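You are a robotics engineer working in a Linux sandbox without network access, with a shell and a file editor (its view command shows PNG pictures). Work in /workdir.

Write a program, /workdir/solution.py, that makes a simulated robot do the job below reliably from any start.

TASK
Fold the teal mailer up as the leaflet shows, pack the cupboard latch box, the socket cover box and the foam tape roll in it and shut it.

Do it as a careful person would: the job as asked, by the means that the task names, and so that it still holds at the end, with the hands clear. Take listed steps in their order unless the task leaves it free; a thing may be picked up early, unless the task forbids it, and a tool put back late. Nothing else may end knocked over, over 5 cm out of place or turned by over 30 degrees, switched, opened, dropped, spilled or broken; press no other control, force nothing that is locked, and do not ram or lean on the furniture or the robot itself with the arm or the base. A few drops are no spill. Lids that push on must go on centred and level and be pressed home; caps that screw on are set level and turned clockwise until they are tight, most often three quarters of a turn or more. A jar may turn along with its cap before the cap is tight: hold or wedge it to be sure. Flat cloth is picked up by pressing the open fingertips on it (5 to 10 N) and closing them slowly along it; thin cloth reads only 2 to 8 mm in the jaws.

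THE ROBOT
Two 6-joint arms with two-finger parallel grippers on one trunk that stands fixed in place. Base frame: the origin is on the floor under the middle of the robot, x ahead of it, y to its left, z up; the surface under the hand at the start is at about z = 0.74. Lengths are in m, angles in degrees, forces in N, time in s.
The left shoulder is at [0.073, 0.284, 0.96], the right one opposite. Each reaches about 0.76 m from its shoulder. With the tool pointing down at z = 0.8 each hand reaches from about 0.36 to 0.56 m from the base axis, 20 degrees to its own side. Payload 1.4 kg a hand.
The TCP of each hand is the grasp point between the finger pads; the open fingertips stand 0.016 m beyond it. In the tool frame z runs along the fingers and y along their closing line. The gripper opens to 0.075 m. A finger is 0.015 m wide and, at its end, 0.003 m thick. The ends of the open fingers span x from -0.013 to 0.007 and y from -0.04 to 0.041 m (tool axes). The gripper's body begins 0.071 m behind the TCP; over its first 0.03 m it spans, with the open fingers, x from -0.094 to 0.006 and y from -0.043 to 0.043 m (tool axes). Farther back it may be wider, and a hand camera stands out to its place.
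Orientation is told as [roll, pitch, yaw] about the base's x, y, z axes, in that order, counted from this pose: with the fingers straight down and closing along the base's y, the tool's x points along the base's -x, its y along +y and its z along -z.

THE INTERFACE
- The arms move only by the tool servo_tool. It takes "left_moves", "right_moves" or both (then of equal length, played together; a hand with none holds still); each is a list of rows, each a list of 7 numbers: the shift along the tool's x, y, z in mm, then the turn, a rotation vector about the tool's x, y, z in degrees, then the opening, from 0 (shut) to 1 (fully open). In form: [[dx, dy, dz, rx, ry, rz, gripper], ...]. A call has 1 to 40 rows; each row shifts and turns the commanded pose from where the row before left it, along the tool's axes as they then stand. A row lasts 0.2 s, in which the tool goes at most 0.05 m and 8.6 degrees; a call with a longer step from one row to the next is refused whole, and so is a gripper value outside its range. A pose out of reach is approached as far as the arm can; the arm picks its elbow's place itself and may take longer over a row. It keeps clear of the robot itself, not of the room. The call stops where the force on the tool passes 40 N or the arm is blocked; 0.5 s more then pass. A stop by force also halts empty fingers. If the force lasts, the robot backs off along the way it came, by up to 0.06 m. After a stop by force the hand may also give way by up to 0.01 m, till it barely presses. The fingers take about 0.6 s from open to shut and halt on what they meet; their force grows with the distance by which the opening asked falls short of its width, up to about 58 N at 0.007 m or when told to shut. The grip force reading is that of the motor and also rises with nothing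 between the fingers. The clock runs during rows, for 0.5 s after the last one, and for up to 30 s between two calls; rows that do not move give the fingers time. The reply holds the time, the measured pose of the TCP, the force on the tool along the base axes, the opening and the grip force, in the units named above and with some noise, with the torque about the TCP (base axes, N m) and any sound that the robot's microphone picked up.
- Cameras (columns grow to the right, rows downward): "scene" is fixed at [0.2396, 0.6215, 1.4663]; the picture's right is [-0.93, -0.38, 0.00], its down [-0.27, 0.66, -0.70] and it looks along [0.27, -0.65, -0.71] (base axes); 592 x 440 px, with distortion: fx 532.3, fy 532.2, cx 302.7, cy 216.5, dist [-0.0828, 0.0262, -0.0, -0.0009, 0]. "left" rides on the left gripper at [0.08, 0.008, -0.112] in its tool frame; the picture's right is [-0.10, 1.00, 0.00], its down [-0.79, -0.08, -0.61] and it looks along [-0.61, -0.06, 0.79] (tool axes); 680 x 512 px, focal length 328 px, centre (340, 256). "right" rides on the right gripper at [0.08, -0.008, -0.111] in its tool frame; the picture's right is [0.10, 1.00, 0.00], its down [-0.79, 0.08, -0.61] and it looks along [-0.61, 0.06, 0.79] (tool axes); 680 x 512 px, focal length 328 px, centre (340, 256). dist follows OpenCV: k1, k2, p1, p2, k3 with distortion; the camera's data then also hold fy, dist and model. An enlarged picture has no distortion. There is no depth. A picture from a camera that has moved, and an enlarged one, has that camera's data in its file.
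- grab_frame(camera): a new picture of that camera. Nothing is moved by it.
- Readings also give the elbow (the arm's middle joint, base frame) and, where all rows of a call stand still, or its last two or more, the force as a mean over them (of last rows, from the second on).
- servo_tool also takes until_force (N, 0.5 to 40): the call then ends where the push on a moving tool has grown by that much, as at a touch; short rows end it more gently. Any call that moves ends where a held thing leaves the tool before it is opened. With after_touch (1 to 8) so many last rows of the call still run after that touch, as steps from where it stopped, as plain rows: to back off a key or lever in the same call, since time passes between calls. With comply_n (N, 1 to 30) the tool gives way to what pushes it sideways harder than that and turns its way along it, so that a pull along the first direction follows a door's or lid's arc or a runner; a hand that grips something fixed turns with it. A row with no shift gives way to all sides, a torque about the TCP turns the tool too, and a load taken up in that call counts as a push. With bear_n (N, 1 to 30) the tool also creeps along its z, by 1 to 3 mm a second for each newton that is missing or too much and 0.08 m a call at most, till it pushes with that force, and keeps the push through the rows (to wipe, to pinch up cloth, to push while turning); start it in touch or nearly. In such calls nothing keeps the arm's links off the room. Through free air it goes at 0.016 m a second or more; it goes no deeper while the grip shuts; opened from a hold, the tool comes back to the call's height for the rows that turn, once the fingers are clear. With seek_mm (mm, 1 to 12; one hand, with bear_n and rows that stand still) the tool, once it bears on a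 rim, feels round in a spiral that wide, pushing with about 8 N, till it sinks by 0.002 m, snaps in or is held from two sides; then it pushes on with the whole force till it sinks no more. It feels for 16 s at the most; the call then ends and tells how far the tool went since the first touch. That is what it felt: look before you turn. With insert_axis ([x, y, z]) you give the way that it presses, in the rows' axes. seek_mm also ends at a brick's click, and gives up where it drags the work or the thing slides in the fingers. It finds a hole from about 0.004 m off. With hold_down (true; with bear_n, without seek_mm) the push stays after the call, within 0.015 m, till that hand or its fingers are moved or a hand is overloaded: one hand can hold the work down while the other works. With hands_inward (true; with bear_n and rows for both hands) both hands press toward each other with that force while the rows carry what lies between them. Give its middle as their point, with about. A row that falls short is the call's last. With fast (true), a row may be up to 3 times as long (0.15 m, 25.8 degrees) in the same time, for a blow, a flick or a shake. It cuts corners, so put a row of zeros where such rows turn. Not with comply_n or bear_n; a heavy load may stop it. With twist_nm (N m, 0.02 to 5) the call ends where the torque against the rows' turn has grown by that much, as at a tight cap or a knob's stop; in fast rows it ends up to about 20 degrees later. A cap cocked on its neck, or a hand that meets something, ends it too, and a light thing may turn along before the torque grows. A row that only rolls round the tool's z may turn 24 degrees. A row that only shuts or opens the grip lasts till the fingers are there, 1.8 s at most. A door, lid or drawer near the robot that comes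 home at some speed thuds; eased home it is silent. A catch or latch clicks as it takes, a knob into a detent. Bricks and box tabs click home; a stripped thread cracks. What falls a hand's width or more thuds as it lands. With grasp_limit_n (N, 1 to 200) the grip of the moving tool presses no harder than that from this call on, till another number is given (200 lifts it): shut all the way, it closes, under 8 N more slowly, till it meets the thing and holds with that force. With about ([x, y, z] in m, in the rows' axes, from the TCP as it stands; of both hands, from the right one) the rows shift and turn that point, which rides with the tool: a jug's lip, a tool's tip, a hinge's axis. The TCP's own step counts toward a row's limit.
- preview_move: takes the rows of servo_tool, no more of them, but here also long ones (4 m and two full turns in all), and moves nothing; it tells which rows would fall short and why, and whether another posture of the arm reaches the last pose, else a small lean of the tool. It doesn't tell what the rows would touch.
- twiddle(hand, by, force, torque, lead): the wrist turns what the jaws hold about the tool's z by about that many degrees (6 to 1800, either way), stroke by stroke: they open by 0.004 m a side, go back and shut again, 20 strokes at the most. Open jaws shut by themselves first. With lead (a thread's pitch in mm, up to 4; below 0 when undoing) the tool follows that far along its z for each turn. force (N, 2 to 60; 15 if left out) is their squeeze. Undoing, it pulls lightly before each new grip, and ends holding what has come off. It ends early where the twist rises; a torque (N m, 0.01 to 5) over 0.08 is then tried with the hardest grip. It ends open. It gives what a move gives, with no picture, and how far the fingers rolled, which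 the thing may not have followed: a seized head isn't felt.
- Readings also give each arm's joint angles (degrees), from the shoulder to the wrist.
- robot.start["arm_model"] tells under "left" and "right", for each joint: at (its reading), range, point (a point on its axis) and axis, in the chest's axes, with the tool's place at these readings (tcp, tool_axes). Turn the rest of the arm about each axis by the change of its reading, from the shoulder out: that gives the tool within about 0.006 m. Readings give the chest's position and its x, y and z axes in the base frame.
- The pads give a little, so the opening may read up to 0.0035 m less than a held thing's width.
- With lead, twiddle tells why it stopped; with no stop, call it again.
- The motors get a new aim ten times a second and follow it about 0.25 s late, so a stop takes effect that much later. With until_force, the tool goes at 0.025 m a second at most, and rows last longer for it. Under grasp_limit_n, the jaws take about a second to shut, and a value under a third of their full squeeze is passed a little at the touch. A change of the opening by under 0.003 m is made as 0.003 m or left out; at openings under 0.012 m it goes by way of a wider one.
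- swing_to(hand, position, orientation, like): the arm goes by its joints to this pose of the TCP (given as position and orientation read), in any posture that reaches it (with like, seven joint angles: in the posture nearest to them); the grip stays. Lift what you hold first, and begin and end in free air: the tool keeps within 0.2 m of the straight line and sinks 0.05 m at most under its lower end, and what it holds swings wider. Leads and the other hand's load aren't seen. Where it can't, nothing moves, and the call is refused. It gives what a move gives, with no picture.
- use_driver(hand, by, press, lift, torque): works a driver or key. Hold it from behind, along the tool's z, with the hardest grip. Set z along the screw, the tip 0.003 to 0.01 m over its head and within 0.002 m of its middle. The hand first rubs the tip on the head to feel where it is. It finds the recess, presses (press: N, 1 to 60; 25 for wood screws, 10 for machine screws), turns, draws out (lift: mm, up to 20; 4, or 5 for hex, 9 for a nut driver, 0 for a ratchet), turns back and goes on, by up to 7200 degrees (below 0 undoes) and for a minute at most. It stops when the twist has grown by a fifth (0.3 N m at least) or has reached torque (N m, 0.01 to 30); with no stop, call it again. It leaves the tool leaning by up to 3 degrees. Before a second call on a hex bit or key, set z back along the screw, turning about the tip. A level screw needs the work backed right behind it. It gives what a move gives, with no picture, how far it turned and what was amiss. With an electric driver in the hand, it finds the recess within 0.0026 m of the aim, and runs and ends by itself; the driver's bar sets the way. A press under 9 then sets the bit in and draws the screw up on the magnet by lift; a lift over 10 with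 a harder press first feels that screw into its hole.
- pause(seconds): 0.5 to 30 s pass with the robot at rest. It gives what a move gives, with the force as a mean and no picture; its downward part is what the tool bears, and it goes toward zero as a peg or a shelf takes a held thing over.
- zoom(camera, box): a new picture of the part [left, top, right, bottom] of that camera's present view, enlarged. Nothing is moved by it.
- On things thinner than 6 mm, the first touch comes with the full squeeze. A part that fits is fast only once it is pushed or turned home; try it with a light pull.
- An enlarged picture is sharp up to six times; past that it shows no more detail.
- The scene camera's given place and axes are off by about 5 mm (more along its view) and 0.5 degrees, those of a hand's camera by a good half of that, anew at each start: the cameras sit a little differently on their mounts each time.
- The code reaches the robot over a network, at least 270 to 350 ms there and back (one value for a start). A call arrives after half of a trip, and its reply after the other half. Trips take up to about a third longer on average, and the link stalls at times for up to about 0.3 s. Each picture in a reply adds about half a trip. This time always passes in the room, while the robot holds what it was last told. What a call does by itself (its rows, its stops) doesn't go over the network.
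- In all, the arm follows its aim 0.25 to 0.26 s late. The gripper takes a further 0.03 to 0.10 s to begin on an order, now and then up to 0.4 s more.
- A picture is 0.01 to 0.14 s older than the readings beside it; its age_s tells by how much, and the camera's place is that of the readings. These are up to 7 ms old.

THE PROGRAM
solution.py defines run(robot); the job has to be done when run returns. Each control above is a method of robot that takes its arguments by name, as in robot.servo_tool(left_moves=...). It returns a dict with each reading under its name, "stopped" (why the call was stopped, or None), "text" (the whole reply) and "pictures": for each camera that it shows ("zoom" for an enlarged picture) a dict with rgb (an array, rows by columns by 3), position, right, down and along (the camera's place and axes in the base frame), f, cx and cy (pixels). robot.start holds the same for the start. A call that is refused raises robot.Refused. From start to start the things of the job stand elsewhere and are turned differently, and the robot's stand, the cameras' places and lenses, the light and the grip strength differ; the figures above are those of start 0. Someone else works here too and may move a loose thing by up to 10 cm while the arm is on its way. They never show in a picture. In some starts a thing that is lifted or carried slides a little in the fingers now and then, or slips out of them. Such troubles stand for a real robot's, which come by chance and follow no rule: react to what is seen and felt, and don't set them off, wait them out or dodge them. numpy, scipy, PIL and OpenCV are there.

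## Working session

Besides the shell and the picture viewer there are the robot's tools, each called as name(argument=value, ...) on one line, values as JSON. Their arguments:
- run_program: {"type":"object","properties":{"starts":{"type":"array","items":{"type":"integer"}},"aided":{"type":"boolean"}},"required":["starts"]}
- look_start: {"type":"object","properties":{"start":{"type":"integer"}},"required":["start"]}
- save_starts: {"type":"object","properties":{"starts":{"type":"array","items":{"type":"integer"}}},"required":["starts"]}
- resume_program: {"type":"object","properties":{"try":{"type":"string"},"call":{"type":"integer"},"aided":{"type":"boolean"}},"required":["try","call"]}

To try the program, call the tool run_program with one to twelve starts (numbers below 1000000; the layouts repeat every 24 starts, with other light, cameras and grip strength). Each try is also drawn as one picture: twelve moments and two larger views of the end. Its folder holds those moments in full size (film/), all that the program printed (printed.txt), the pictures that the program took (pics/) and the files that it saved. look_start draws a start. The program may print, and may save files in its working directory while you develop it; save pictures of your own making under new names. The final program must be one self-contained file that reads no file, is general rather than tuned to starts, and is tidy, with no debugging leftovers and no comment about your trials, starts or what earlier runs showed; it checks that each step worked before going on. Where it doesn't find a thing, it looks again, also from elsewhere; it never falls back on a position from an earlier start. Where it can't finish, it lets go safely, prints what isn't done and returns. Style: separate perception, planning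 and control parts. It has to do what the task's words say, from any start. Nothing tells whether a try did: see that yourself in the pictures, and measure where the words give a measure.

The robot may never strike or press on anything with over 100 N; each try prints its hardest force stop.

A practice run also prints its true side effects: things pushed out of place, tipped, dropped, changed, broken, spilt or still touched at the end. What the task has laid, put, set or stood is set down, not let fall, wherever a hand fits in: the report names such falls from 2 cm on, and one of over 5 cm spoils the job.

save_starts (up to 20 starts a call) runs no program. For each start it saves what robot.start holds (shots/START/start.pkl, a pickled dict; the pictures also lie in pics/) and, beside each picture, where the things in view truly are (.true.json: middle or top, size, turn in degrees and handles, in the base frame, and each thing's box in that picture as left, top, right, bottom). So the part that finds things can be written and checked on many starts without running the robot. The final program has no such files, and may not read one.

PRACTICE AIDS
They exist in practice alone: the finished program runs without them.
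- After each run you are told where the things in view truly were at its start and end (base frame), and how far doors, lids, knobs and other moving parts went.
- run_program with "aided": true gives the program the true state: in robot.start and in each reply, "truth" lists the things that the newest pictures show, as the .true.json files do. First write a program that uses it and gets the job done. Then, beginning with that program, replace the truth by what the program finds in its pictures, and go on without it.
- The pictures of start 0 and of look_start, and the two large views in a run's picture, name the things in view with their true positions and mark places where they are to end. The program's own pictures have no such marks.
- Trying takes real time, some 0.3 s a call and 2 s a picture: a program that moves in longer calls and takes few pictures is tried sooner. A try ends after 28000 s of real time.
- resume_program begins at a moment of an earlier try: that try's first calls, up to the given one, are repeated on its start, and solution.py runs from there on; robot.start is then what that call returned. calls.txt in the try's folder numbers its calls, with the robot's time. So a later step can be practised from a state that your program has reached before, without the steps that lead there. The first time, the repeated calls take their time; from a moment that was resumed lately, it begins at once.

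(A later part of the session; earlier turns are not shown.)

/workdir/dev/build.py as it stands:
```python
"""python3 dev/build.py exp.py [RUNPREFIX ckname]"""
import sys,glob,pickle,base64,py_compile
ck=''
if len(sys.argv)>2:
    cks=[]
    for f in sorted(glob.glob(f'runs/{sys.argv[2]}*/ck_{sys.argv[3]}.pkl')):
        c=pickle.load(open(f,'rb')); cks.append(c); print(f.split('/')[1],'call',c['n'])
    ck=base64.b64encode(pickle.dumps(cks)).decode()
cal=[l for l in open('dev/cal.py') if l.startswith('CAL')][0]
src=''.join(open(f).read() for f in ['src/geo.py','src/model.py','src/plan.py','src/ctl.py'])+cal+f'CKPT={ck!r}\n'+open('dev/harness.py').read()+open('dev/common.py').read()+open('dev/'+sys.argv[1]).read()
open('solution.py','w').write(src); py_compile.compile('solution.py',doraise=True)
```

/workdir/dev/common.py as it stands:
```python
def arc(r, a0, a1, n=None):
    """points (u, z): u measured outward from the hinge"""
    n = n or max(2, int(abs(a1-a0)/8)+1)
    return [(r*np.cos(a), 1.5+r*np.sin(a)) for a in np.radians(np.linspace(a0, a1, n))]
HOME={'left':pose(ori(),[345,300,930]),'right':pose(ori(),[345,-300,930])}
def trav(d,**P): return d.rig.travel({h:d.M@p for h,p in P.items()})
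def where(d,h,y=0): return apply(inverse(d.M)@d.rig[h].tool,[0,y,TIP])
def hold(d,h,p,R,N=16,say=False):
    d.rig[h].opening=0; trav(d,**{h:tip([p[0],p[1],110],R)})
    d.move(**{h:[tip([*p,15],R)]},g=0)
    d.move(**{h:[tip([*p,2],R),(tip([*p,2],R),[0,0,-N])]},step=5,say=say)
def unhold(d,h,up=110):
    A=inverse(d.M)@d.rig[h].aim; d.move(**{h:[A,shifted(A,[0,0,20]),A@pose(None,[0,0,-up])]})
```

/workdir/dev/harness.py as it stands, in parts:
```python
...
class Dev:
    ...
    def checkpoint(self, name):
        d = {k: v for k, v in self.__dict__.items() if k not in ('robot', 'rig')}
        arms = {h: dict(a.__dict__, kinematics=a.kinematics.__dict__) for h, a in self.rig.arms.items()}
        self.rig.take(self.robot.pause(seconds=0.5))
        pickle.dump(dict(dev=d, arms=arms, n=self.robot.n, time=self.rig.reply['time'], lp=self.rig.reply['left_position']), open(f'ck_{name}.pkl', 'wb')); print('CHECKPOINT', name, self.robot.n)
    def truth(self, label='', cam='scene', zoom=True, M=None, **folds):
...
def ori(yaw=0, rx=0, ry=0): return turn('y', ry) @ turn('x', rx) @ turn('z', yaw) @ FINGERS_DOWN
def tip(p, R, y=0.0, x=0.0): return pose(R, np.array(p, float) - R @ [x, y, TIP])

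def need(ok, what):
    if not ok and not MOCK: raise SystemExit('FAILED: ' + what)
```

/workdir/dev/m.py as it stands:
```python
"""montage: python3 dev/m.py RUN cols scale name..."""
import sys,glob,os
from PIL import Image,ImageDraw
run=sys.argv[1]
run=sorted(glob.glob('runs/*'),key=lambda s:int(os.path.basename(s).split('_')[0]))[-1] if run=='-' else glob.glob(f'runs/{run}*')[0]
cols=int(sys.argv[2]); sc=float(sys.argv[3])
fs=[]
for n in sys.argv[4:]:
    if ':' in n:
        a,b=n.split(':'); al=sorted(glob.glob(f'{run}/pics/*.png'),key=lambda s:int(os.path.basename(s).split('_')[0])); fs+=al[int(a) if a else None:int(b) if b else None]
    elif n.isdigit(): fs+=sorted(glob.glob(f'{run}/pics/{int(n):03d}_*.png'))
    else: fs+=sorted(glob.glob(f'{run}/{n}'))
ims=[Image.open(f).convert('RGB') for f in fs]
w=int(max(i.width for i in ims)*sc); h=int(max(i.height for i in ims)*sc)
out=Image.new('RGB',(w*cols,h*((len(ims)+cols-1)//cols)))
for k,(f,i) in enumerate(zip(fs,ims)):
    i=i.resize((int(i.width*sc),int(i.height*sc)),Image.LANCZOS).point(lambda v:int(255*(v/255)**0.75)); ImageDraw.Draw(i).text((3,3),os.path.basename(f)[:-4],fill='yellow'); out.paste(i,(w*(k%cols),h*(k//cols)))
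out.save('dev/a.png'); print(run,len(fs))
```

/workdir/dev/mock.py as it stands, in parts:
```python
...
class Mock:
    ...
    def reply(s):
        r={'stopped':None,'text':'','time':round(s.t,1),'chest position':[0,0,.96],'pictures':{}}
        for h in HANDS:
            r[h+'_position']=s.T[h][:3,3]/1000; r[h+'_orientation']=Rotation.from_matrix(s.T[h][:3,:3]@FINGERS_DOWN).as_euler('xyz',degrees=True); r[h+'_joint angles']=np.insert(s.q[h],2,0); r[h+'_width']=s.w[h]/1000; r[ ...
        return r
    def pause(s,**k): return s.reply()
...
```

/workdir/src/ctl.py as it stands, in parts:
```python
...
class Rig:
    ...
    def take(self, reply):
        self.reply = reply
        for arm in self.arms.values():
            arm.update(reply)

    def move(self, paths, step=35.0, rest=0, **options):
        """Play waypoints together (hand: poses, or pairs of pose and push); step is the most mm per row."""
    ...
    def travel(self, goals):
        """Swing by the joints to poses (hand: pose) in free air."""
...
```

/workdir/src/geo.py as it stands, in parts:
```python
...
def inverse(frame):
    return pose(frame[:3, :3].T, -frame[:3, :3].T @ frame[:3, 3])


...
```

resume_program(try="020_start10", call=35, aided=true)

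```text
start 10: the program ran to its end; ended at 195 s after 64 calls; force stops 0; side effects: kit mailer is still touched; picture: runs/029_start10/film.png
truly, at the start (base frame, m): teal mailer middle [0.379, -0.05, 0.741], turned -86.0 degrees; cupboard latch box middle [0.507, 0.376, 0.749], turned -176.0 degrees; teal mailer inside top [0.382, -0.049, 0.743], turned -86.0 degrees; socket cover box middle [0.301, -0.363, 0.748], turned 26.0 degrees; foam tape roll middle [0.462, -0.394, 0.748], turned 134.0 degrees; teal mailer left front ear middle [0.281, 0.057, 0.741], turned to -0.0 degrees (shut 90.0, open 0.0); teal mailer right inner wall middle [0.394, -0.258, 0.741], turned to 0.0 degrees (shut 90.0, open 0.0); teal mailer right wall top middle [0.391, -0.219, 0.741], turned to 0.0 degrees (shut 90.0, open 0.0); teal mailer front wall middle [0.289, -0.056, 0.741], turned to -0.0 degrees (shut 90.0, open 0.0); teal mailer right outer wall middle [0.388, -0.179, 0.741], turned to -0.0 degrees (shut 90.0, open 0.0); teal mailer left outer wall middle [0.369, 0.08, 0.741], turned to -0.0 degrees (shut 90.0, open 0.0); teal mailer right front ear middle [0.298, -0.17, 0.741], turned to -0.0 degrees (shut 90.0, open 0.0); teal mailer left wall top middle [0.366, 0.12, 0.741], turned to 0.0 degrees (shut 90.0, open 0.0); teal mailer left inner wall middle [0.363, 0.159, 0.741], turned to 0.0 degrees (shut 90.0, open 0.0); teal mailer right back ear middle [0.476, -0.157, 0.741], turned to 0.0 degrees (shut 90.0, open 0.0); teal mailer left back ear middle [0.459, 0.071, 0.741], turned to 0.0 degrees (shut 90.0, open 0.0)
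truly, at the end (base frame, m): teal mailer middle [0.417, -0.018, 0.741], turned 3.0 degrees; cupboard latch box middle [0.507, 0.376, 0.749], turned -176.0 degrees; teal mailer inside top [0.417, -0.014, 0.743], turned 3.0 degrees; teal mailer front wall middle [0.421, -0.089, 0.773], turned to 61.6 degrees (shut 90.0, open 0.0); teal mailer back wall middle [0.412, 0.073, 0.741], turned to -0.0 degrees (shut 90.0, open 0.0); teal mailer left front ear middle [0.307, -0.095, 0.772], turned to 0.0 degrees (shut 90.0, open 0.0); teal mailer left outer wall middle [0.287, -0.025, 0.742], turned to 0.0 degrees (shut 90.0, open 0.0); teal mailer tuck flap middle [0.402, 0.242, 0.775], turned to 0.5 degrees (shut 90.0, open 0.0); teal mailer left back ear middle [0.298, 0.065, 0.742], turned to 0.0 degrees (shut 90.0, open 0.0); teal mailer right front ear middle [0.535, -0.082, 0.772], turned to 0.0 degrees (shut 90.0, open 0.0); teal mailer left wall top middle [0.247, -0.027, 0.742], turned to -0.0 degrees (shut 90.0, open 0.0); teal mailer right outer wall middle [0.547, -0.01, 0.741], turned to 0.0 degrees (shut 90.0, open 0.0); teal mailer right back ear middle [0.526, 0.078, 0.742], turned to 0.0 degrees (shut 90.0, open 0.0); teal mailer lid middle [0.407, 0.16, 0.754], turned to 14.1 degrees (shut 90.0, open 0.0); teal mailer left inner wall middle [0.208, -0.03, 0.741], turned to -0.0 degrees (shut 90.0, open 0.0); teal mailer right wall top middle [0.586, -0.008, 0.742], turned to 0.0 degrees (shut 90.0, open 0.0)
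truly, parts that move: teal mailer left front ear turns from 90 (shut) to 0 (open) degrees: -0 at the start, -0 to -0 on the way, 0 at the end; teal mailer right inner wall turns from 90 (shut) to 0 (open) degrees: 0 at the start, 0 to 0 on the way, 0 at the end; teal mailer right wall top turns from 90 (shut) to 0 (open) degrees: 0 at the start, 0 to 0 on the way, 0 at the end; teal mailer front wall turns from 90 (shut) to 0 (open) degrees: -0 at the start, -0 to 115.6 on the way, 61.6 at the end; teal mailer right outer wall turns from 90 (shut) to 0 (open) degrees: -0 at the start, -0 to -0 on the way, 0 at the end; teal mailer left outer wall turns from 90 (shut) to 0 (open) degrees: -0 at the start, -0 to -0 on the way, 0 at the end; teal mailer right front ear turns from 90 (shut) to 0 (open) degrees: -0 at the start, -0 to -0 on the way, 0 at the end; teal mailer left wall top turns from 90 (shut) to 0 (open) degrees: 0 at the start, 0 to 0 on the way, -0 at the end
10 [-119.1   39.4   10.6] [-12.8  -9.5  -4. ]  [] [417. -17.] 93.3  front=7
18 [-117.6   39.8   19.4] [-17.9   5.6  -1.6]  [] [417. -17.] 93.3  front=14
24 [-115.7   40.    25. ] [-19.6   4.2   1.4]  [] [417. -17.] 93.3  front=19
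30 [-113.2   40.1   31.4] [-17.7   2.1   1.9]  [] [417. -17.] 93.3  front=25
36 [-111.3   40.1   35. ] [-17.1  -0.5   2.5]  [] [417. -17.] 93.3  front=28
  [released] [417. -17.] 93.3  front=9
  [under] [417. -17.] 93.3  front=9
30 [-103.5   24.8   36.6] 36 [-1.5  8.6 -1.7]  [] [417. -17.] 93.3  front=38
60 [-75.4  24.7  57.4] 70 [-3.6 -0.4 -1.7]  [] [417. -17.] 93.3  front=68
90 [-44.7  25.2  63.5] 98 [-4.2  4.6 -1.2]  [] [417. -17.] 93.3  front=98
100 [-35.5  25.1  63.2] 106 [-3.9  3.3  0.5]  [] [417. -17.] 93.3  front=106
110 [-26.   25.8  59.5] 115 [-3.2  1.9  2.3]  [] [417. -17.] 93.3  front=116
  [off] [417. -17.] 93.3  front=62
  [later] [417. -17.] 93.3  front=62
CHECKPOINT front 74
  [held] [417. -17.] 93.3  front=62
5 [295.5   9.   19.5] [ 7.1 -6.8 -4.4]  [] [417. -17.] 93.3  back=2 flap=1 front=62 lid=4
10 [292.1   8.4  39.5] [ 8.1 -1.4 -0.6]  [] [417. -17.] 93.3  back=4 flap=4 front=62 lid=7
15 [286.8   8.3  59.6] [ 8.9 -0.1  0. ]  [] [417. -17.] 93.3  back=6 flap=6 front=62 lid=11
20 [279.5   8.   77.8] [7.8 1.3 0.6]  [] [417. -18.] 93.3  back=7 flap=9 front=62 lid=14
25 [270.4   7.7  97.1] [7.1 0.1 1.4]  [] [417. -18.] 93.3  back=7 flap=10 front=62 lid=21
30 [255.    7.6 114.1] [5.3 0.9 1.4]  [] [417. -18.] 93.3  back=2 flap=10 front=62 lid=35
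35 [238.9   7.2 128.5] [ 5.3 -0.1  1.5]  [] [417. -18.] 93.3  back=1 flap=10 front=62 lid=44
  [released] [417. -18.] 93.3  front=62 lid=14
CHECKPOINT bl 99
```

```bash
cd /workdir; cat >> dev/common.py <<'E'
def polar(h,sg,r,a,Fr=0,Ft=0):
    """tip (x,z) and push for hinge at X=h, panel pointing to sg"""
    c,s=np.cos(np.radians(a)),np.sin(np.radians(a))
    return (h+sg*r*c,r*s),[-sg*(Fr*c+Ft*s),0,-Fr*s+Ft*c]
def force(d,h): return inverse(d.M)[:3,:3]@d.rig[h].force
E
cat > dev/e1.py <<'E'
def run(robot):
    d=Dev(robot); rig=d.rig
    H=ori(-90,-15,30); hold(d,'left',(40,20),H,16)
    R2=ori(-90,0,-35); F2=lambda x,z: tip([x,25,z],R2); rig['right'].opening=0
    trav(d,right=F2(-120,70)); d.move(right=F2(-105,35))
    def sweep(a0,a1,Ft): d.move(right=[(F2(*p),f) for b in np.linspace(a0,a1,int(abs(a1-a0)/12)+2) for p,f in [polar(-54,-1,58,b,0,Ft)]],step=12)
    def say(l): q=where(d,'right'); print(l,q,round(np.degrees(np.arctan2(q[2],-54-q[0]))),force(d,'right'),end=''); d.truth('',zoom=False)
    for a,wait in ((90,0),(108,0),(108,30),(108,0),(130,0),(130,30),(150,0),(165,0)):
        sweep(50,a,3); say(f'to {a}')
        if wait: rig.take(d.robot.pause(seconds=wait)); say('waited')
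        sweep(a,45,0); say('  off')
E
python3 dev/build.py e1.py 029 front;  python3 dev/mock.py 029 front | grep '??'
```

```text
029_start10 call 74
```

resume_program(try="029_start10", call=74, aided=true)

```text
start 10: the program ran to its end; ended at 286 s after 41 calls; force stops 0; side effects: kit mailer is still touched; picture: runs/030_start10/film.png
truly, at the start (base frame, m): teal mailer middle [0.379, -0.05, 0.741], turned -86.0 degrees; cupboard latch box middle [0.507, 0.376, 0.749], turned -176.0 degrees; teal mailer inside top [0.382, -0.049, 0.743], turned -86.0 degrees; socket cover box middle [0.301, -0.363, 0.748], turned 26.0 degrees; foam tape roll middle [0.462, -0.394, 0.748], turned 134.0 degrees; teal mailer left front ear middle [0.281, 0.057, 0.741], turned to -0.0 degrees (shut 90.0, open 0.0); teal mailer right inner wall middle [0.394, -0.258, 0.741], turned to 0.0 degrees (shut 90.0, open 0.0); teal mailer right wall top middle [0.391, -0.219, 0.741], turned to 0.0 degrees (shut 90.0, open 0.0); teal mailer front wall middle [0.289, -0.056, 0.741], turned to -0.0 degrees (shut 90.0, open 0.0); teal mailer right outer wall middle [0.388, -0.179, 0.741], turned to -0.0 degrees (shut 90.0, open 0.0); teal mailer left outer wall middle [0.369, 0.08, 0.741], turned to -0.0 degrees (shut 90.0, open 0.0); teal mailer right front ear middle [0.298, -0.17, 0.741], turned to -0.0 degrees (shut 90.0, open 0.0); teal mailer left wall top middle [0.366, 0.12, 0.741], turned to 0.0 degrees (shut 90.0, open 0.0); teal mailer left inner wall middle [0.363, 0.159, 0.741], turned to 0.0 degrees (shut 90.0, open 0.0); teal mailer right back ear middle [0.476, -0.157, 0.741], turned to 0.0 degrees (shut 90.0, open 0.0); teal mailer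 left back ear middle [0.459, 0.071, 0.741], turned to 0.0 degrees (shut 90.0, open 0.0)
truly, at the end (base frame, m): teal mailer middle [0.417, -0.017, 0.741], turned 3.0 degrees; cupboard latch box middle [0.507, 0.376, 0.749], turned -176.0 degrees; teal mailer inside top [0.417, -0.013, 0.743], turned 3.0 degrees; teal mailer back wall middle [0.412, 0.074, 0.741], turned to 0.0 degrees (shut 90.0, open 0.0); teal mailer front wall middle [0.42, -0.074, 0.778], turned to 84.3 degrees (shut 90.0, open 0.0); teal mailer left front ear middle [0.307, -0.084, 0.776], turned to -8.7 degrees (shut 90.0, open 0.0); teal mailer left back ear middle [0.298, 0.066, 0.742], turned to 0.0 degrees (shut 90.0, open 0.0); teal mailer left outer wall middle [0.287, -0.024, 0.742], turned to 0.0 degrees (shut 90.0, open 0.0); teal mailer lid middle [0.407, 0.162, 0.742], turned to -0.0 degrees (shut 90.0, open 0.0); teal mailer right back ear middle [0.525, 0.079, 0.742], turned to 0.0 degrees (shut 90.0, open 0.0); teal mailer right front ear middle [0.534, -0.071, 0.776], turned to -8.7 degrees (shut 90.0, open 0.0); teal mailer left wall top middle [0.247, -0.026, 0.742], turned to -0.0 degrees (shut 90.0, open 0.0); teal mailer right outer wall middle [0.547, -0.009, 0.742], turned to 0.0 degrees (shut 90.0, open 0.0); teal mailer left lid wing middle [0.298, 0.156, 0.742], turned to 0.0 degrees (shut 90.0, open 0.0); teal mailer right lid wing middle [0.515, 0.168, 0.742], turned to 0.0 degrees (shut 90.0, open 0.0); teal mailer left inner wall middle [0.208, -0.029, 0.741], turned to -0.0 degrees (shut 90.0, open 0.0)
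truly, parts that move: teal mailer left front ear turns from 90 (shut) to 0 (open) degrees: -0 at the start, -21 to -0 on the way, -8.7 at the end; teal mailer right inner wall turns from 90 (shut) to 0 (open) degrees: 0 at the start, 0 to 0 on the way, 0 at the end; teal mailer right wall top turns from 90 (shut) to 0 (open) degrees: 0 at the start, 0 to 0 on the way, 0 at the end; teal mailer front wall turns from 90 (shut) to 0 (open) degrees: -0 at the start, -0 to 144.8 on the way, 84.3 at the end; teal mailer right outer wall turns from 90 (shut) to 0 (open) degrees: -0 at the start, -0 to -0 on the way, 0 at the end; teal mailer left outer wall turns from 90 (shut) to 0 (open) degrees: -0 at the start, -0 to -0 on the way, 0 at the end; teal mailer right front ear turns from 90 (shut) to 0 (open) degrees: -0 at the start, -21 to -0 on the way, -8.7 at the end; teal mailer left wall top turns from 90 (shut) to 0 (open) degrees: 0 at the start, 0 to 0 on the way, -0 at the end
to 90 [-49.9  27.2  58.8] 94 [-2.3  2.   0.4]  [] [417. -17.] 93.3  front=96
  off [-94.8  24.6  41.4] 45 [ 0.1 -4.4 -1.7]  [] [417. -17.] 93.3  front=62
to 108 [-33.6  26.7  57.7] 110 [-2.8 -0.7  2. ]  [] [417. -17.] 93.3  front=112
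  off [-93.5  25.6  42.6] 47 [ 0.3 -0.4  1.3]  [] [417. -17.] 93.3  front=62
to 108 [-33.2  25.7  57.8] 110 [-3.8  3.   2.6]  [] [417. -17.] 93.3  front=112
waited [-32.3  25.5  57.9] 111 [-2.6  1.5  1.6]  [] [417. -17.] 93.3  front=112
  off [-93.9  25.5  42. ] 46 [0.3 1.  2.1]  [] [417. -17.] 93.3  front=64
to 108 [-33.3  26.1  57.6] 110 [-2.7  8.   2.3]  [] [417. -17.] 93.3  front=112
  off [-93.7  24.2  43.8] 48 [ 0.6 -4.  -0.6]  [] [417. -17.] 93.3  front=64
to 130 [-15.   26.6  46.3] 130 [-4.4  2.2  3.6]  [] [417. -17.] 93.3  front=132
  off [-95.3  26.4  42.3] 46 [ 1.  -1.5  2.6]  [] [417. -17.] 93.3  front=72
to 130 [-14.   27.3  47.4] 130 [-4.1  7.7  2.3]  [] [417. -17.] 93.3  front=132
waited [-13.5  27.1  47.2] 131 [-1.9  1.5  2.9]  [] [417. -17.] 93.3  front=132
  off [-93.9  24.6  42.9] 47 [ 1.1  1.6 -0.2]  [] [417. -17.] 93.3  front=79
to 150 [-7.1 27.5 41. ] 139 [-5.3  1.8  7.9]  [] [417. -17.] 93.3  front=140 LFE=-10 RFE=-10
  off [-94.1  24.2  44.1] 48 [ 2.2  0.6 -0.4]  [] [417. -17.] 93.3  front=81 LFE=-1 RFE=-1
to 165 [-5.3 27.2 36.4] 143 [-7.9  2.2 11.6]  [] [417. -17.] 93.3  front=145 LFE=-21 RFE=-21
  off [-93.6  25.2  43.9] 48 [ 0.4 -0.   1.2]  [] [417. -17.] 93.3  front=84 LFE=-9 RFE=-9
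```

```bash
cd /workdir; python3 - <<'E'
s=open('dev/e1.py').read()
a=s.index("    for a,wait in")
s=s[:a]+'''    import time
    for a,wait in ((122,0),(122,.33),(122,.67),(122,1),(122,2),(122,4)):
        sweep(50,a,3)
        for k in range(int(np.ceil(wait))): rig.take(d.robot.pause(seconds=30*min(1,wait)))
        say(f't={rig.reply["time"]} held')
        sweep(a,45,0); say('  off')
    for k in range(2): rig.take(d.robot.pause(seconds=30))
    say('free')
'''
open('dev/e1.py','w').write(s)
E
python3 dev/build.py e1.py 029 front
```

```text
029_start10 call 74
```

resume_program(try="029_start10", call=74, aided=true)

```text
start 10: the program ran to its end; ended at 520 s after 41 calls; force stops 0; side effects: kit mailer is still touched; picture: runs/031_start10/film.png
truly, at the start (base frame, m): teal mailer middle [0.379, -0.05, 0.741], turned -86.0 degrees; cupboard latch box middle [0.507, 0.376, 0.749], turned -176.0 degrees; teal mailer inside top [0.382, -0.049, 0.743], turned -86.0 degrees; socket cover box middle [0.301, -0.363, 0.748], turned 26.0 degrees; foam tape roll middle [0.462, -0.394, 0.748], turned 134.0 degrees; teal mailer left front ear middle [0.281, 0.057, 0.741], turned to -0.0 degrees (shut 90.0, open 0.0); teal mailer right inner wall middle [0.394, -0.258, 0.741], turned to 0.0 degrees (shut 90.0, open 0.0); teal mailer right wall top middle [0.391, -0.219, 0.741], turned to 0.0 degrees (shut 90.0, open 0.0); teal mailer front wall middle [0.289, -0.056, 0.741], turned to -0.0 degrees (shut 90.0, open 0.0); teal mailer right outer wall middle [0.388, -0.179, 0.741], turned to -0.0 degrees (shut 90.0, open 0.0); teal mailer left outer wall middle [0.369, 0.08, 0.741], turned to -0.0 degrees (shut 90.0, open 0.0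); teal mailer right front ear middle [0.298, -0.17, 0.741], turned to -0.0 degrees (shut 90.0, open 0.0); teal mailer left wall top middle [0.366, 0.12, 0.741], turned to 0.0 degrees (shut 90.0, open 0.0); teal mailer left inner wall middle [0.363, 0.159, 0.741], turned to 0.0 degrees (shut 90.0, open 0.0); teal mailer right back ear middle [0.476, -0.157, 0.741], turned to 0.0 degrees (shut 90.0, open 0.0); teal mailer left back ear middle [0.459, 0.071, 0.741], turned to 0.0 degrees (shut 90.0, open 0.0)
truly, at the end (base frame, m): teal mailer middle [0.417, -0.016, 0.741], turned 3.0 degrees; cupboard latch box middle [0.507, 0.376, 0.749], turned -176.0 degrees; teal mailer inside top [0.416, -0.012, 0.743], turned 3.0 degrees; teal mailer front wall middle [0.42, -0.08, 0.776], turned to 74.6 degrees (shut 90.0, open 0.0); teal mailer back wall middle [0.412, 0.074, 0.741], turned to 0.0 degrees (shut 90.0, open 0.0); teal mailer left front ear middle [0.306, -0.086, 0.775], turned to 0.0 degrees (shut 90.0, open 0.0); teal mailer left back ear middle [0.298, 0.066, 0.742], turned to 0.0 degrees (shut 90.0, open 0.0); teal mailer left outer wall middle [0.287, -0.024, 0.742], turned to 0.0 degrees (shut 90.0, open 0.0); teal mailer lid middle [0.406, 0.163, 0.742], turned to -0.0 degrees (shut 90.0, open 0.0); teal mailer right back ear middle [0.525, 0.079, 0.742], turned to 0.0 degrees (shut 90.0, open 0.0); teal mailer right front ear middle [0.534, -0.073, 0.775], turned to 0.0 degrees (shut 90.0, open 0.0); teal mailer left wall top middle [0.247, -0.026, 0.742], turned to -0.1 degrees (shut 90.0, open 0.0); teal mailer left lid wing middle [0.298, 0.156, 0.741], turned to 0.0 degrees (shut 90.0, open 0.0); teal mailer right outer wall middle [0.546, -0.009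, 0.742], turned to 0.0 degrees (shut 90.0, open 0.0); teal mailer right lid wing middle [0.515, 0.168, 0.742], turned to -0.0 degrees (shut 90.0, open 0.0); teal mailer left inner wall middle [0.208, -0.028, 0.741], turned to -0.1 degrees (shut 90.0, open 0.0)
truly, parts that move: teal mailer left front ear turns from 90 (shut) to 0 (open) degrees: -0 at the start, -0 to -0 on the way, 0 at the end; teal mailer right inner wall turns from 90 (shut) to 0 (open) degrees: 0 at the start, 0 to 0 on the way, 0 at the end; teal mailer right wall top turns from 90 (shut) to 0 (open) degrees: 0 at the start, 0 to 0 on the way, 0 at the end; teal mailer front wall turns from 90 (shut) to 0 (open) degrees: -0 at the start, -0 to 126.4 on the way, 74.6 at the end; teal mailer right outer wall turns from 90 (shut) to 0 (open) degrees: -0 at the start, -0 to -0 on the way, 0 at the end; teal mailer left outer wall turns from 90 (shut) to 0 (open) degrees: -0 at the start, -0 to -0 on the way, 0 at the end; teal mailer right front ear turns from 90 (shut) to 0 (open) degrees: -0 at the start, -0 to -0 on the way, 0 at the end; teal mailer left wall top turns from 90 (shut) to 0 (open) degrees: 0 at the start, -0.1 to 0 on the way, -0.1 at the end
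t=174.2 held [-22.7  26.5  50.4] 122 [-3.4  2.3  3.8]  [] [417. -17.] 93.3  front=124
  off [-93.1  23.8  42.7] 47 [-0.2 -0.6  0.4]  [] [417. -17.] 93.3  front=67
t=191.4 held [-21.   26.3  51.6] 123 [-2.5  1.2  1.7]  [] [417. -17.] 93.3  front=125
  off [-93.2  23.4  43. ] 48 [ 0.2 -0.1  1.4]  [] [417. -17.] 93.3  front=74
t=218.8 held [-20.2  26.4  51.5] 123 [-2.6  2.1  2.5]  [] [417. -17.] 93.3  front=125
  off [-94.1  24.8  43.3] 47 [0.7 2.9 4.1]  [] [417. -17.] 93.3  front=74
t=256.1 held [-21.   27.4  51.1] 123 [-3.   1.5  2.7]  [] [417. -17.] 93.3  front=125
  off [-94.1  24.   43.8] 47 [0.5 0.5 1.4]  [] [417. -17.] 93.3  front=74
t=324.4 held [-19.3  27.3  50.7] 124 [-1.8  1.   2.3]  [] [417. -17.] 93.3  front=126
  off [-93.8  24.4  42.5] 47 [0.3 0.3 1.4]  [] [417. -17.] 93.3  front=74
t=454.2 held [-18.8  26.6  50.6] 125 [-1.7  0.3  2.3]  [] [417. -16.] 93.3  front=126
  off [-93.8  24.2  41.5] 46 [-0.1  0.4  1. ]  [] [417. -16.] 93.3  front=75
free [-94.2  25.6  40.2] 45 [0.7 0.1 0.8]  [] [417. -16.] 93.3  front=75
```

```bash
cd /workdir; cat >> dev/common.py <<'E'
def wait(d,s): d.rig.take(d.robot.pause(seconds=s))
def front_wall(d):
    rig=d.rig
    H=ori(-90,-15,28); hold(d,'left',(12,25),H,24); HP=lambda n,N=24:(tip([12,25,2],H),[-n,0,-N])
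    g=40; rig['right'].opening=g; D=5; N=16
    R=ori(-90,0,-14); F=lambda x,z: tip([x,30,z],R,y=-g/2)
    trav(d,right=F(-138,60)); d.move(right=[F(-138,10)],g=g)
    d.move(right=[(F(-137,0),[0,0,-D])],step=6)
    d.move(right=[(F(-126,0),[0,0,-D]),(F(-124,0),[N/2,0,-D]),(F(-121,0),[N,0,-D]),(F(-121,0),[N,0,0])]+[(F(*p),f) for a in (10,18,26,36) for p,f in [polar(-54,-1,67,a,N,min(5,.27*a)+1.5)]],left=[HP(0),HP(0),HP(9)],step=6); print(where(d,'right',-g/2))
    R2=ori(-90,0,-35); F2=lambda x,z: tip([x,30,z],R2,y=-g/2)
    d.move(right=[F(-113,36),F(-140,30),F2(-142,15),F2(-140,2)],left=HP(0,18),step=12); d.truth('released',front=9); need(d.folds['front']>3,'lift')
    d.move(right=[F2(-120,2)]+[(F2(*p),f) for b in (12,30,45,60) for p,f in [polar(-54,-1,60,b,0,min(3,.2*b))]]+[F2(*polar(-54,-1,60,40)[0]),F2(-135,40)],step=10); d.truth('hooked',front=30)
    R3=ori(-90,0,-48); F3=lambda x,z: tip([x,25,z],R3)
    d.move(right=[F3(-140,30),F3(-135,10)],g=0,step=12)
    d.move(right=[(F3(*p),f) for b in np.arange(10,131,15) for p,f in [polar(-54,-1,58,b,0,min(3.5,.1*b))]],step=12); print(where(d,'right')); wait(d,7); d.truth('over',front=131)
    d.move(right=[F3(*polar(-54,-1,60,b)[0]) for b in (110,90,70,50)]+[F3(-130,90)],step=15)
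    unhold(d,'left'); rig.travel(HOME); d.truth('front',front=79)
E
cat > dev/e1.py <<'E'
def run(robot):
    d=Dev(robot); rig=d.rig
    front_wall(d); d.checkpoint('front')
    hold(d,'right',(-12,15),ori(-90,-10,-10),20); d.truth('held')
    g=40; rig['left'].opening=g; N=7; D=5
    R=ori(-90,0,12); F=lambda x,z,R=R,g=g: tip([x,10,z],R,y=g/2)
    trav(d,left=F(310,60)); d.move(left=[F(310,10)],g=g)
    d.move(left=[(F(309,0),[0,0,-D])],step=6)
    d.move(left=[(F(298,0),[0,0,-D]),(F(297,0),[-N-2,0,-D]),(F(297,0),[-N,0,0])]+[(F(*p),f) for a in (5,10,15,20,27) for p,f in [polar(54,1,241-a*.3,a,N,1.5)]],step=9); print(where(d,'left',g/2))
    R2=ori(-90,0,45); F2=lambda x,z: tip([x,10,z],R2,y=g/2)
    d.move(left=[F(275,100),F(315,90),F2(315,30),F2(312,3)],step=15); d.truth('released',lid=5)
    d.move(left=[F2(290,3)],step=8)
    for aa in ((5,15,25),(35,45),(55,65),(75,)):
        d.move(left=[(F2(*p),f) for a in aa for p,f in [polar(54,1,228-a*.1,a,0,1)]],step=15); print(aa[-1],where(d,'left',g/2),end=''); d.truth('',back=aa[-1]-15,lid=20)
    d.checkpoint('b75')
    R3=ori(-90,0,65); F3=lambda x,z: tip([x,10,z],R3,y=g/2)
    d.move(left=[F3(*polar(54,1,220,70)[0]),F3(*polar(54,1,235,45)[0]),F3(*polar(54,1,290,40)[0])],step=20); d.truth('off',back=28,lid=8)
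E
python3 dev/build.py e1.py 020 placed;  python3 dev/mock.py 020 placed | grep '??\|snap\|rror'
```

```text
020_start10 call 35
  snap released {'l': {'base': 0}, 'r': {}}
  snap hooked {'l': {'base': 0}, 'r': {}}
  snap over {'l': {'base': 0}, 'r': {'front': 0}}
   ?? t=131 {'lbodyz': -30}
  snap front {'l': {}, 'r': {}}
  snap held {'l': {}, 'r': {'base': 0, 'front': 5}}
  snap released {'l': {}, 'r': {'base': 0, 'front': 5}}
25 [255.2  10.3  98.9]  snap  {'l': {'flap': 0}, 'r': {'base': 0, 'front': 5}}
45 [208.4  10.4 161.6]  snap  {'l': {'flap': 0}, 'r': {'base': 0, 'front': 5}}
65 [144.   10.4 203.8]  snap  {'l': {'flap': 0}, 'r': {'base': 0, 'front': 5}}
75 [107.5  10.3 215.7]  snap  {'l': {'flap': 0}, 'r': {'base': 0, 'front': 5}}
   ?? t=168 {'lJ4': 3}
  snap off {'l': {}, 'r': {'base': 0, 'front': 5}}
```

resume_program(try="020_start10", call=35, aided=true)

```text
start 10: the program ran to its end; ended at 187 s after 42 calls; force stops 0; side effects: kit mailer is still touched; picture: runs/032_start10/film.png
truly, at the start (base frame, m): teal mailer middle [0.379, -0.05, 0.741], turned -86.0 degrees; cupboard latch box middle [0.507, 0.376, 0.749], turned -176.0 degrees; teal mailer inside top [0.382, -0.049, 0.743], turned -86.0 degrees; socket cover box middle [0.301, -0.363, 0.748], turned 26.0 degrees; foam tape roll middle [0.462, -0.394, 0.748], turned 134.0 degrees; teal mailer left front ear middle [0.281, 0.057, 0.741], turned to -0.0 degrees (shut 90.0, open 0.0); teal mailer right inner wall middle [0.394, -0.258, 0.741], turned to 0.0 degrees (shut 90.0, open 0.0); teal mailer right wall top middle [0.391, -0.219, 0.741], turned to 0.0 degrees (shut 90.0, open 0.0); teal mailer front wall middle [0.289, -0.056, 0.741], turned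 to -0.0 degrees (shut 90.0, open 0.0); teal mailer right outer wall middle [0.388, -0.179, 0.741], turned to -0.0 degrees (shut 90.0, open 0.0); teal mailer left outer wall middle [0.369, 0.08, 0.741], turned to -0.0 degrees (shut 90.0, open 0.0); teal mailer right front ear middle [0.298, -0.17, 0.741], turned to -0.0 degrees (shut 90.0, open 0.0); teal mailer left wall top middle [0.366, 0.12, 0.741], turned to 0.0 degrees (shut 90.0, open 0.0); teal mailer left inner wall middle [0.363, 0.159, 0.741], turned to 0.0 degrees (shut 90.0, open 0.0); teal mailer right back ear middle [0.476, -0.157, 0.741], turned to 0.0 degrees (shut 90.0, open 0.0); teal mailer left back ear middle [0.459, 0.071, 0.741], turned to 0.0 degrees (shut 90.0, open 0.0)
truly, at the end (base frame, m): teal mailer middle [0.417, -0.017, 0.741], turned 3.0 degrees; cupboard latch box middle [0.507, 0.376, 0.749], turned -176.0 degrees; teal mailer inside top [0.417, -0.013, 0.743], turned 3.0 degrees; socket cover box middle [0.301, -0.363, 0.748], turned 26.0 degrees; foam tape roll middle [0.462, -0.395, 0.748], turned 133.0 degrees; teal mailer front wall middle [0.42, -0.079, 0.777], turned to 77.3 degrees (shut 90.0, open 0.0); teal mailer back wall middle [0.412, 0.07, 0.756], turned to 23.2 degrees (shut 90.0, open 0.0); teal mailer left front ear middle [0.307, -0.086, 0.776], turned to 0.0 degrees (shut 90.0, open 0.0); teal mailer left outer wall middle [0.287, -0.025, 0.742], turned to 0.0 degrees (shut 90.0, open 0.0); teal mailer tuck flap middle [0.403, 0.22, 0.844], turned to 1.3 degrees (shut 90.0, open 0.0); teal mailer right front ear middle [0.534, -0.072, 0.776], turned to 0.0 degrees (shut 90.0, open 0.0); teal mailer left back ear middle [0.298, 0.062, 0.755], turned to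 0.0 degrees (shut 90.0, open 0.0); teal mailer right outer wall middle [0.547, -0.01, 0.741], turned to 0.0 degrees (shut 90.0, open 0.0); teal mailer right back ear middle [0.526, 0.075, 0.755], turned to 0.0 degrees (shut 90.0, open 0.0); teal mailer lid middle [0.407, 0.148, 0.798], turned to 8.8 degrees (shut 90.0, open 0.0); teal mailer right wall top middle [0.586, -0.007, 0.742], turned to 0.0 degrees (shut 90.0, open 0.0)
truly, parts that move: teal mailer left front ear turns from 90 (shut) to 0 (open) degrees: -0 at the start, -0 to -0 on the way, 0 at the end; teal mailer right inner wall turns from 90 (shut) to 0 (open) degrees: 0 at the start, 0 to 0 on the way, 0 at the end; teal mailer right wall top turns from 90 (shut) to 0 (open) degrees: 0 at the start, 0 to 0 on the way, 0 at the end; teal mailer front wall turns from 90 (shut) to 0 (open) degrees: -0 at the start, -0 to 131.7 on the way, 77.3 at the end; teal mailer right outer wall turns from 90 (shut) to 0 (open) degrees: -0 at the start, -0 to -0 on the way, 0 at the end; teal mailer left outer wall turns from 90 (shut) to 0 (open) degrees: -0 at the start, -0 to -0 on the way, 0 at the end; teal mailer right front ear turns from 90 (shut) to 0 (open) degrees: -0 at the start, -0 to -0 on the way, 0 at the end; teal mailer left wall top turns from 90 (shut) to 0 (open) degrees: 0 at the start, 0 to 0 on the way, -0 at the end
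[-114.4   29.7   29.1]
  [released] [417. -17.] 93.3  front=6
  [hooked] [417. -17.] 93.3  front=22
[-16.8  26.3  45.3]
  [over] [417. -17.] 93.3  front=132
  [front] [417. -17.] 93.3  front=77
CHECKPOINT front 55
  [held] [417. -17.] 93.3  front=77
[265.1   8.2 102.8]
  [released] [417. -17.] 93.3  front=77 lid=5
25 [257.7   9.5  93.3]  [] [417. -17.] 93.3  back=12 flap=3 front=77 lid=19
45 [213.4   8.  152.7]  [] [417. -17.] 93.3  back=28 flap=4 front=77 lid=24
65 [148.6   7.2 197.8]  [] [417. -17.] 93.3  back=48 flap=4 front=77 lid=24
75 [110.9   8.2 212.1]  [] [417. -17.] 93.3  back=59 flap=4 front=77 lid=23
CHECKPOINT b75 75
  [off] [417. -17.] 93.3  back=23 flap=1 front=77 lid=9
```

```bash
cd /workdir; python3 - <<'E'
s=open('dev/common.py').read()
s=s.replace("for b in np.arange(10,131,15) for p,f in [polar(-54,-1,58,b,0,min(3.5,.1*b))]],step=12); print(where(d,'right')); wait(d,7); d.truth('over',front=131)","for b in np.linspace(10,108,8) for p,f in [polar(-54,-1,58,b,0,min(3.5,.1*b))]],step=12)")
s=s.replace("for b in (110,90,70,50)]+[F3(-130,90)],step=15)\n    unhold(d,'left'); rig.travel(HOME); d.truth('front',front=79)","for b in (90,70,45)]+[F3(-130,70),F3(-110,130)],step=18)\n    unhold(d,'left'); rig.travel({'left':HOME['left']}); d.truth('front',front=56)")
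s+='''
def back_wall(d):
    rig=d.rig
    hold(d,'right',(-15,15),ori(-90,-10,-22),20); d.truth('held')
    g=40; rig['left'].opening=g; N=7; D=5
    R=ori(-90,0,12); F=lambda x,z,R=R,g=g: tip([x,10,z],R,y=g/2)
    trav(d,left=F(310,60)); d.move(left=[F(310,10)],g=g)
    d.move(left=[(F(309,0),[0,0,-D])],step=6)
    d.move(left=[(F(298,0),[0,0,-D]),(F(297,0),[-N-2,0,-D]),(F(297,0),[-N,0,0])]+[(F(*p),f) for a in (5,10,15,20,29) for p,f in [polar(54,1,241-a*.3,a,N,1.5)]],step=9); print(where(d,'left',g/2))
    R2=ori(-90,0,55); F2=lambda x,z: tip([x,10,z],R2)
    d.move(left=[F(270,105),F(320,90)],step=20); d.move(left=[F2(320,30),F2(312,7)],g=0,step=15); d.truth('released',lid=7)
    d.move(left=[F2(290,7)]+[(F2(*p),f) for a in (5,15,25,35,45,55,68) for p,f in [polar(54,1,226-a*.15,a,0,1)]],step=20); d.truth('',back=55,lid=23)
    d.move(left=[(F2(110,160),[-1.3,0,0]),(F2(88,105),[-2,0,0]),(F2(66,60),[-3.5,0,0])]+[(F2(*p),f) for a in (92,106) for p,f in [polar(54,1,60,a,0,3.5)]],step=14); print(where(d,'left')); d.truth('',back=106,lid=9)
    R3=ori(-90,0,70); F3=lambda x,z: tip([x,10,z],R3)
    d.move(left=[F3(60,55),F3(110,42)],step=14); unhold(d,'right'); d.truth('back',back=54)
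def squeeze(d):
    RR,RL=ori(-90,0,-70),ori(-90,0,70); Fr=lambda x,z: tip([x,10,z],RR); Fl=lambda x,z: tip([x,10,z],RL)
    d.move(right=[tip([-120,10,110],ori(-90,0,-45)),Fr(-125,55),Fr(-110,42)])
    for aa in ((55,70,85),(100,115),(130,)):
        d.move(right=[(Fr(*p),f) for a in aa for p,f in [polar(-54,-1,58,a,0,min(3.5,(a-50)*.07))]],left=[(Fl(*p),f) for a in aa for p,f in [polar(54,1,58,a,0,min(3.5,(a-50)*.07))]],step=10)
        print(where(d,'right'),where(d,'left'),end=''); d.truth('',front=aa[-1],back=aa[-1])
    wait(d,7)
    d.move(right=[Fr(*polar(-54,-1,58,a)[0]) for a in (110,90,70)]+[Fr(-110,50)],left=[Fl(*polar(54,1,58,a)[0]) for a in (110,90,70)]+[Fl(120,50)],step=12); d.truth('walls',front=78,back=78)
'''
open('dev/common.py','w').write(s)
E
cat > dev/e1.py <<'E'
def run(robot):
    d=Dev(robot); rig=d.rig
    front_wall(d); d.checkpoint('front'); back_wall(d); d.checkpoint('back'); squeeze(d); d.checkpoint('walls')
E
python3 dev/build.py e1.py 020 placed;  python3 dev/mock.py 020 placed | grep '??\|snap\|rror'
```

```text
020_start10 call 35
  snap released {'l': {'base': 0}, 'r': {}}
  snap hooked {'l': {'base': 0}, 'r': {}}
   ?? t=131 {'lbodyz': -30}
  snap front {'l': {}, 'r': {}}
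  snap held {'l': {}, 'r': {'base': 0, 'front': 5}}
  snap released {'l': {}, 'r': {'base': 0, 'front': 5}}
  snap  {'l': {'flap': 6}, 'r': {'base': 0, 'front': 5}}
  snap  {'l': {'back': 0, 'lid': 8}, 'r': {'base': 0, 'front': 5}}
   ?? t=169 {'rbodyz': -23}
  snap back {'l': {}, 'r': {}}
[-54.1  12.1  61.4] [54.8 11.3 61. ]  snap  {'l': {'back': 0, 'lid': 8}, 'r': {'front': 0}}
[-24.9  13.3  48.3] [25.5 12.2 49. ]  snap  {'l': {'back': 0}, 'r': {'front': 0}}
[-13.8  13.2  36. ] [14.5 12.6 36.7]  snap  {'l': {'back': 0}, 'r': {'front': 0}}
  snap walls {'l': {}, 'r': {}}
```

resume_program(try="020_start10", call=35, aided=true)

```text
start 10: the program ran to its end; ended at 205 s after 48 calls; force stops 0; side effects: kit mailer is still touched; kit mailer flap is still touched; picture: runs/033_start10/film.png
truly, at the start (base frame, m): teal mailer middle [0.379, -0.05, 0.741], turned -86.0 degrees; cupboard latch box middle [0.507, 0.376, 0.749], turned -176.0 degrees; teal mailer inside top [0.382, -0.049, 0.743], turned -86.0 degrees; socket cover box middle [0.301, -0.363, 0.748], turned 26.0 degrees; foam tape roll middle [0.462, -0.394, 0.748], turned 134.0 degrees; teal mailer left front ear middle [0.281, 0.057, 0.741], turned to -0.0 degrees (shut 90.0, open 0.0); teal mailer right inner wall middle [0.394, -0.258, 0.741], turned to 0.0 degrees (shut 90.0, open 0.0); teal mailer right wall top middle [0.391, -0.219, 0.741], turned to 0.0 degrees (shut 90.0, open 0.0); teal mailer front wall middle [0.289, -0.056, 0.741], turned to -0.0 degrees (shut 90.0, open 0.0); teal mailer right outer wall middle [0.388, -0.179, 0.741], turned to -0.0 degrees (shut 90.0, open 0.0); teal mailer left outer wall middle [0.369, 0.08, 0.741], turned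 to -0.0 degrees (shut 90.0, open 0.0); teal mailer right front ear middle [0.298, -0.17, 0.741], turned to -0.0 degrees (shut 90.0, open 0.0); teal mailer left wall top middle [0.366, 0.12, 0.741], turned to 0.0 degrees (shut 90.0, open 0.0); teal mailer left inner wall middle [0.363, 0.159, 0.741], turned to 0.0 degrees (shut 90.0, open 0.0); teal mailer right back ear middle [0.476, -0.157, 0.741], turned to 0.0 degrees (shut 90.0, open 0.0); teal mailer left back ear middle [0.459, 0.071, 0.741], turned to 0.0 degrees (shut 90.0, open 0.0)
truly, at the end (base frame, m): teal mailer middle [0.407, -0.193, 0.769], turned -7.0 degrees; cupboard latch box middle [0.507, 0.376, 0.749], turned -176.0 degrees; teal mailer inside top [0.408, -0.188, 0.769], turned -7.0 degrees; socket cover box middle [0.301, -0.363, 0.748], turned 26.0 degrees; teal mailer front wall middle [0.401, -0.243, 0.833], turned to 53.3 degrees (shut 90.0, open 0.0); teal mailer lid middle [0.426, -0.036, 0.798], turned to 12.5 degrees (shut 90.0, open 0.0); teal mailer tuck flap middle [0.434, 0.035, 0.845], turned to -0.3 degrees (shut 90.0, open 0.0); teal mailer left lid wing middle [0.318, -0.023, 0.798], turned to 0.0 degrees (shut 90.0, open 0.0); teal mailer left front ear middle [0.288, -0.229, 0.832], turned to 0.0 degrees (shut 90.0, open 0.0); teal mailer back wall middle [0.417, -0.112, 0.755], turned to 51.9 degrees (shut 90.0, open 0.0); teal mailer right front ear middle [0.514, -0.256, 0.832], turned to 0.0 degrees (shut 90.0, open 0.0); teal mailer left outer wall middle [0.278, -0.177, 0.769], turned to 0.0 degrees (shut 90.0, open 0.0); teal mailer right lid wing middle [0.534, -0.049, 0.798], turned to 0.0 degrees (shut 90.0, open 0.0); teal mailer left back ear middle [0.303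, -0.1, 0.755], turned to 0.3 degrees (shut 90.0, open 0.0); teal mailer right outer wall middle [0.536, -0.208, 0.769], turned to -0.1 degrees (shut 90.0, open 0.0); teal mailer left wall top middle [0.239, -0.172, 0.769], turned to 0.8 degrees (shut 90.0, open 0.0)
truly, parts that move: teal mailer left front ear turns from 90 (shut) to 0 (open) degrees: -0 at the start, -0 to -0 on the way, 0 at the end; teal mailer right inner wall turns from 90 (shut) to 0 (open) degrees: 0 at the start, 0 to 0 on the way, 0 at the end; teal mailer right wall top turns from 90 (shut) to 0 (open) degrees: 0 at the start, 0 to 0 on the way, 0 at the end; teal mailer front wall turns from 90 (shut) to 0 (open) degrees: -0 at the start, -0 to 109.3 on the way, 53.3 at the end; teal mailer right outer wall turns from 90 (shut) to 0 (open) degrees: -0 at the start, -0.7 to -0 on the way, -0.1 at the end; teal mailer left outer wall turns from 90 (shut) to 0 (open) degrees: -0 at the start, -0.6 to 2.5 on the way, 0 at the end; teal mailer right front ear turns from 90 (shut) to 0 (open) degrees: -0 at the start, -0 to -0 on the way, 0 at the end; teal mailer left wall top turns from 90 (shut) to 0 (open) degrees: 0 at the start, 0 to 0.8 on the way, 0.8 at the end
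[-113.6   30.3   31. ]
  [released] [417. -17.] 93.3  front=7
  [hooked] [417. -17.] 93.3  front=22
  [front] [417. -17.] 93.3  front=54
CHECKPOINT front 53
  [held] [417. -17.] 93.3  front=54
[259.5   9.3 110.1]
  [released] [417. -17.] 93.3  front=54 lid=7
  [] [417. -17.] 93.3  back=49 flap=4 front=54 lid=28
[33.4  7.9 67.5]
  [] [417. -18.] 93.3  back=107 flap=-1 front=54 lid=4
  [back] [417. -17.] 93.3  back=49 flap=-1 front=54 lid=10
CHECKPOINT back 72
[-57.3  12.5  57.5] [56.4 11.  55.2]  [] [413. -53.] 91.2 tilt 25 back=61 front=55 lid=10
[-26.9  10.9  49.9] [28.4 12.3 47.2]  [] [408. -94.] 89.4 tilt 38 back=75 front=54 lid=13
[-17.3   7.4  38.2] [20.5 10.4 29.7]  [] [ 408. -128.] 86.5 tilt 40 back=81 front=54 LO=2 lid=13
  [walls] [ 407. -193.] 83.2 tilt 30 back=52 front=53 lid=12
CHECKPOINT walls 83
```

```bash
cd /workdir; python3 dev/m.py 033 3 0.7 -6:
```

```text
runs/033_start10 6
```

View /workdir/dev/a.png

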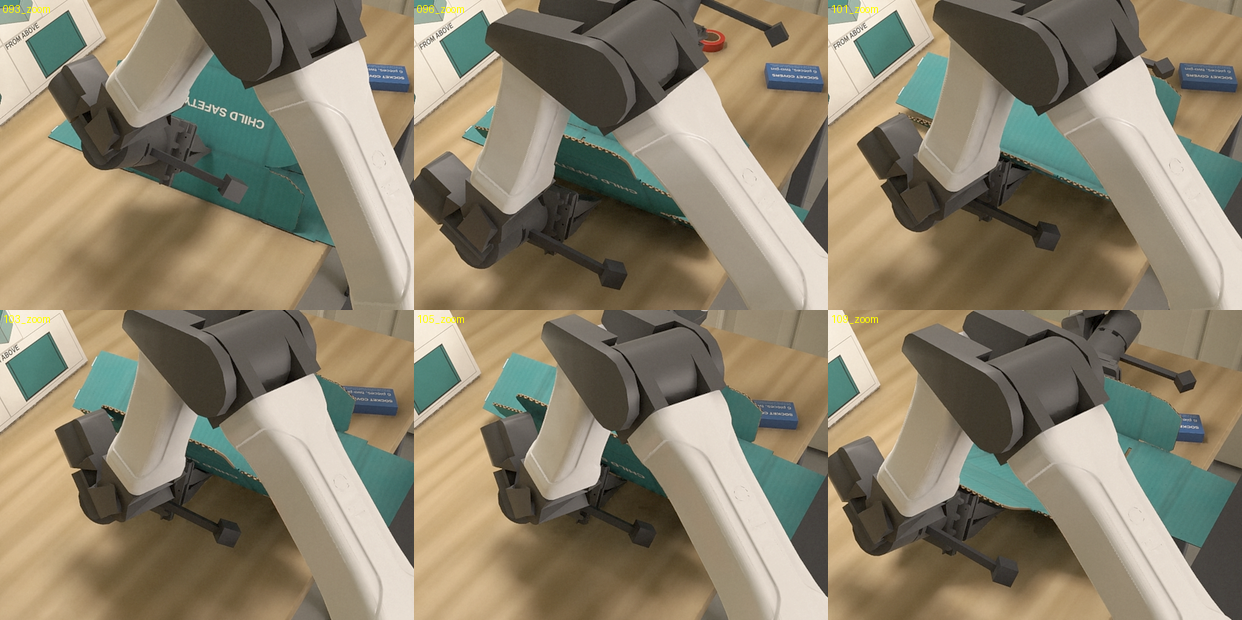

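```bash
cd /workdir; python3 - <<'E'
s=open('dev/common.py').read()
s=s.replace("for b in np.linspace(10,108,8) for p,f in [polar(-54,-1,58,b,0,min(3.5,.1*b))]],step=12)","for b in np.linspace(10,130,9) for p,f in [polar(-54,-1,58,b,0,min(3.5,.1*b))]],step=12); wait(d,7)")
s=s.replace("for b in (90,70,45)]+[F3(-130,70),F3(-110,130)]","for b in (110,90,65)]+[F3(-120,70),F3(-110,130)]").replace("d.truth('front',front=56)","d.truth('front',front=77)")
s=s.replace("hold(d,'right',(-15,15),ori(-90,-10,-22),20)","hold(d,'right',(-18,15),ori(-90,-10,-20),20)")
s=s.replace("for a in (92,106) for p,f in [polar(54,1,60,a,0,3.5)]],step=14); print(where(d,'left'));","for a in (92,110) for p,f in [polar(54,1,58,a,0,3.5)]],step=14); print(where(d,'left')); wait(d,7);")
s=s.replace("d.move(left=[F3(60,55),F3(110,42)],step=14); unhold(d,'right'); d.truth('back',back=54)","d.move(left=[F3(60,55),F3(105,45)],step=14); unhold(d,'right'); d.truth('back',back=60)")
a=s.index("def squeeze")
s=s[:a]+'''def squeeze(d):
    RR,RL=ori(-90,0,-70),ori(-90,0,70); Fr=lambda x,z: tip([x,10,z],RR); Fl=lambda x,z: tip([x,10,z],RL)
    d.move(right=[tip([-110,10,110],ori(-90,0,-45)),Fr(-100,65),Fr(*polar(-54,-1,58,74)[0])])
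    for aa in ((60,70),(85,),(100,115),(130,)):
        d.move(right=[(Fr(*p),f) for a in aa for p,f in [polar(-54,-1,58,77+(a-60)*53/70,0,min(3.5,(a-60)*.07))]],left=[(Fl(*p),f) for a in aa for p,f in [polar(54,1,58,a,0,min(3.5,(a-60)*.07))]],step=10)
        print(where(d,'right'),where(d,'left'),end=''); M=d.M; d.truth('',front=aa[-1],back=aa[-1]); d.M=M
    wait(d,7)
    d.move(right=[Fr(*polar(-54,-1,58,a)[0]) for a in (110,90,70)]+[Fr(-110,50)],left=[Fl(*polar(54,1,58,a)[0]) for a in (110,90,70)]+[Fl(120,50)],step=12); d.truth('walls',front=78,back=78)
'''
open('dev/common.py','w').write(s)
E
python3 dev/build.py e1.py 020 placed;  python3 dev/mock.py 020 placed | grep '??\|rror'
```

```text
020_start10 call 35
   ?? t=132 {'lbodyz': -30}
   ?? t=170 {'rbodyz': -21}
```

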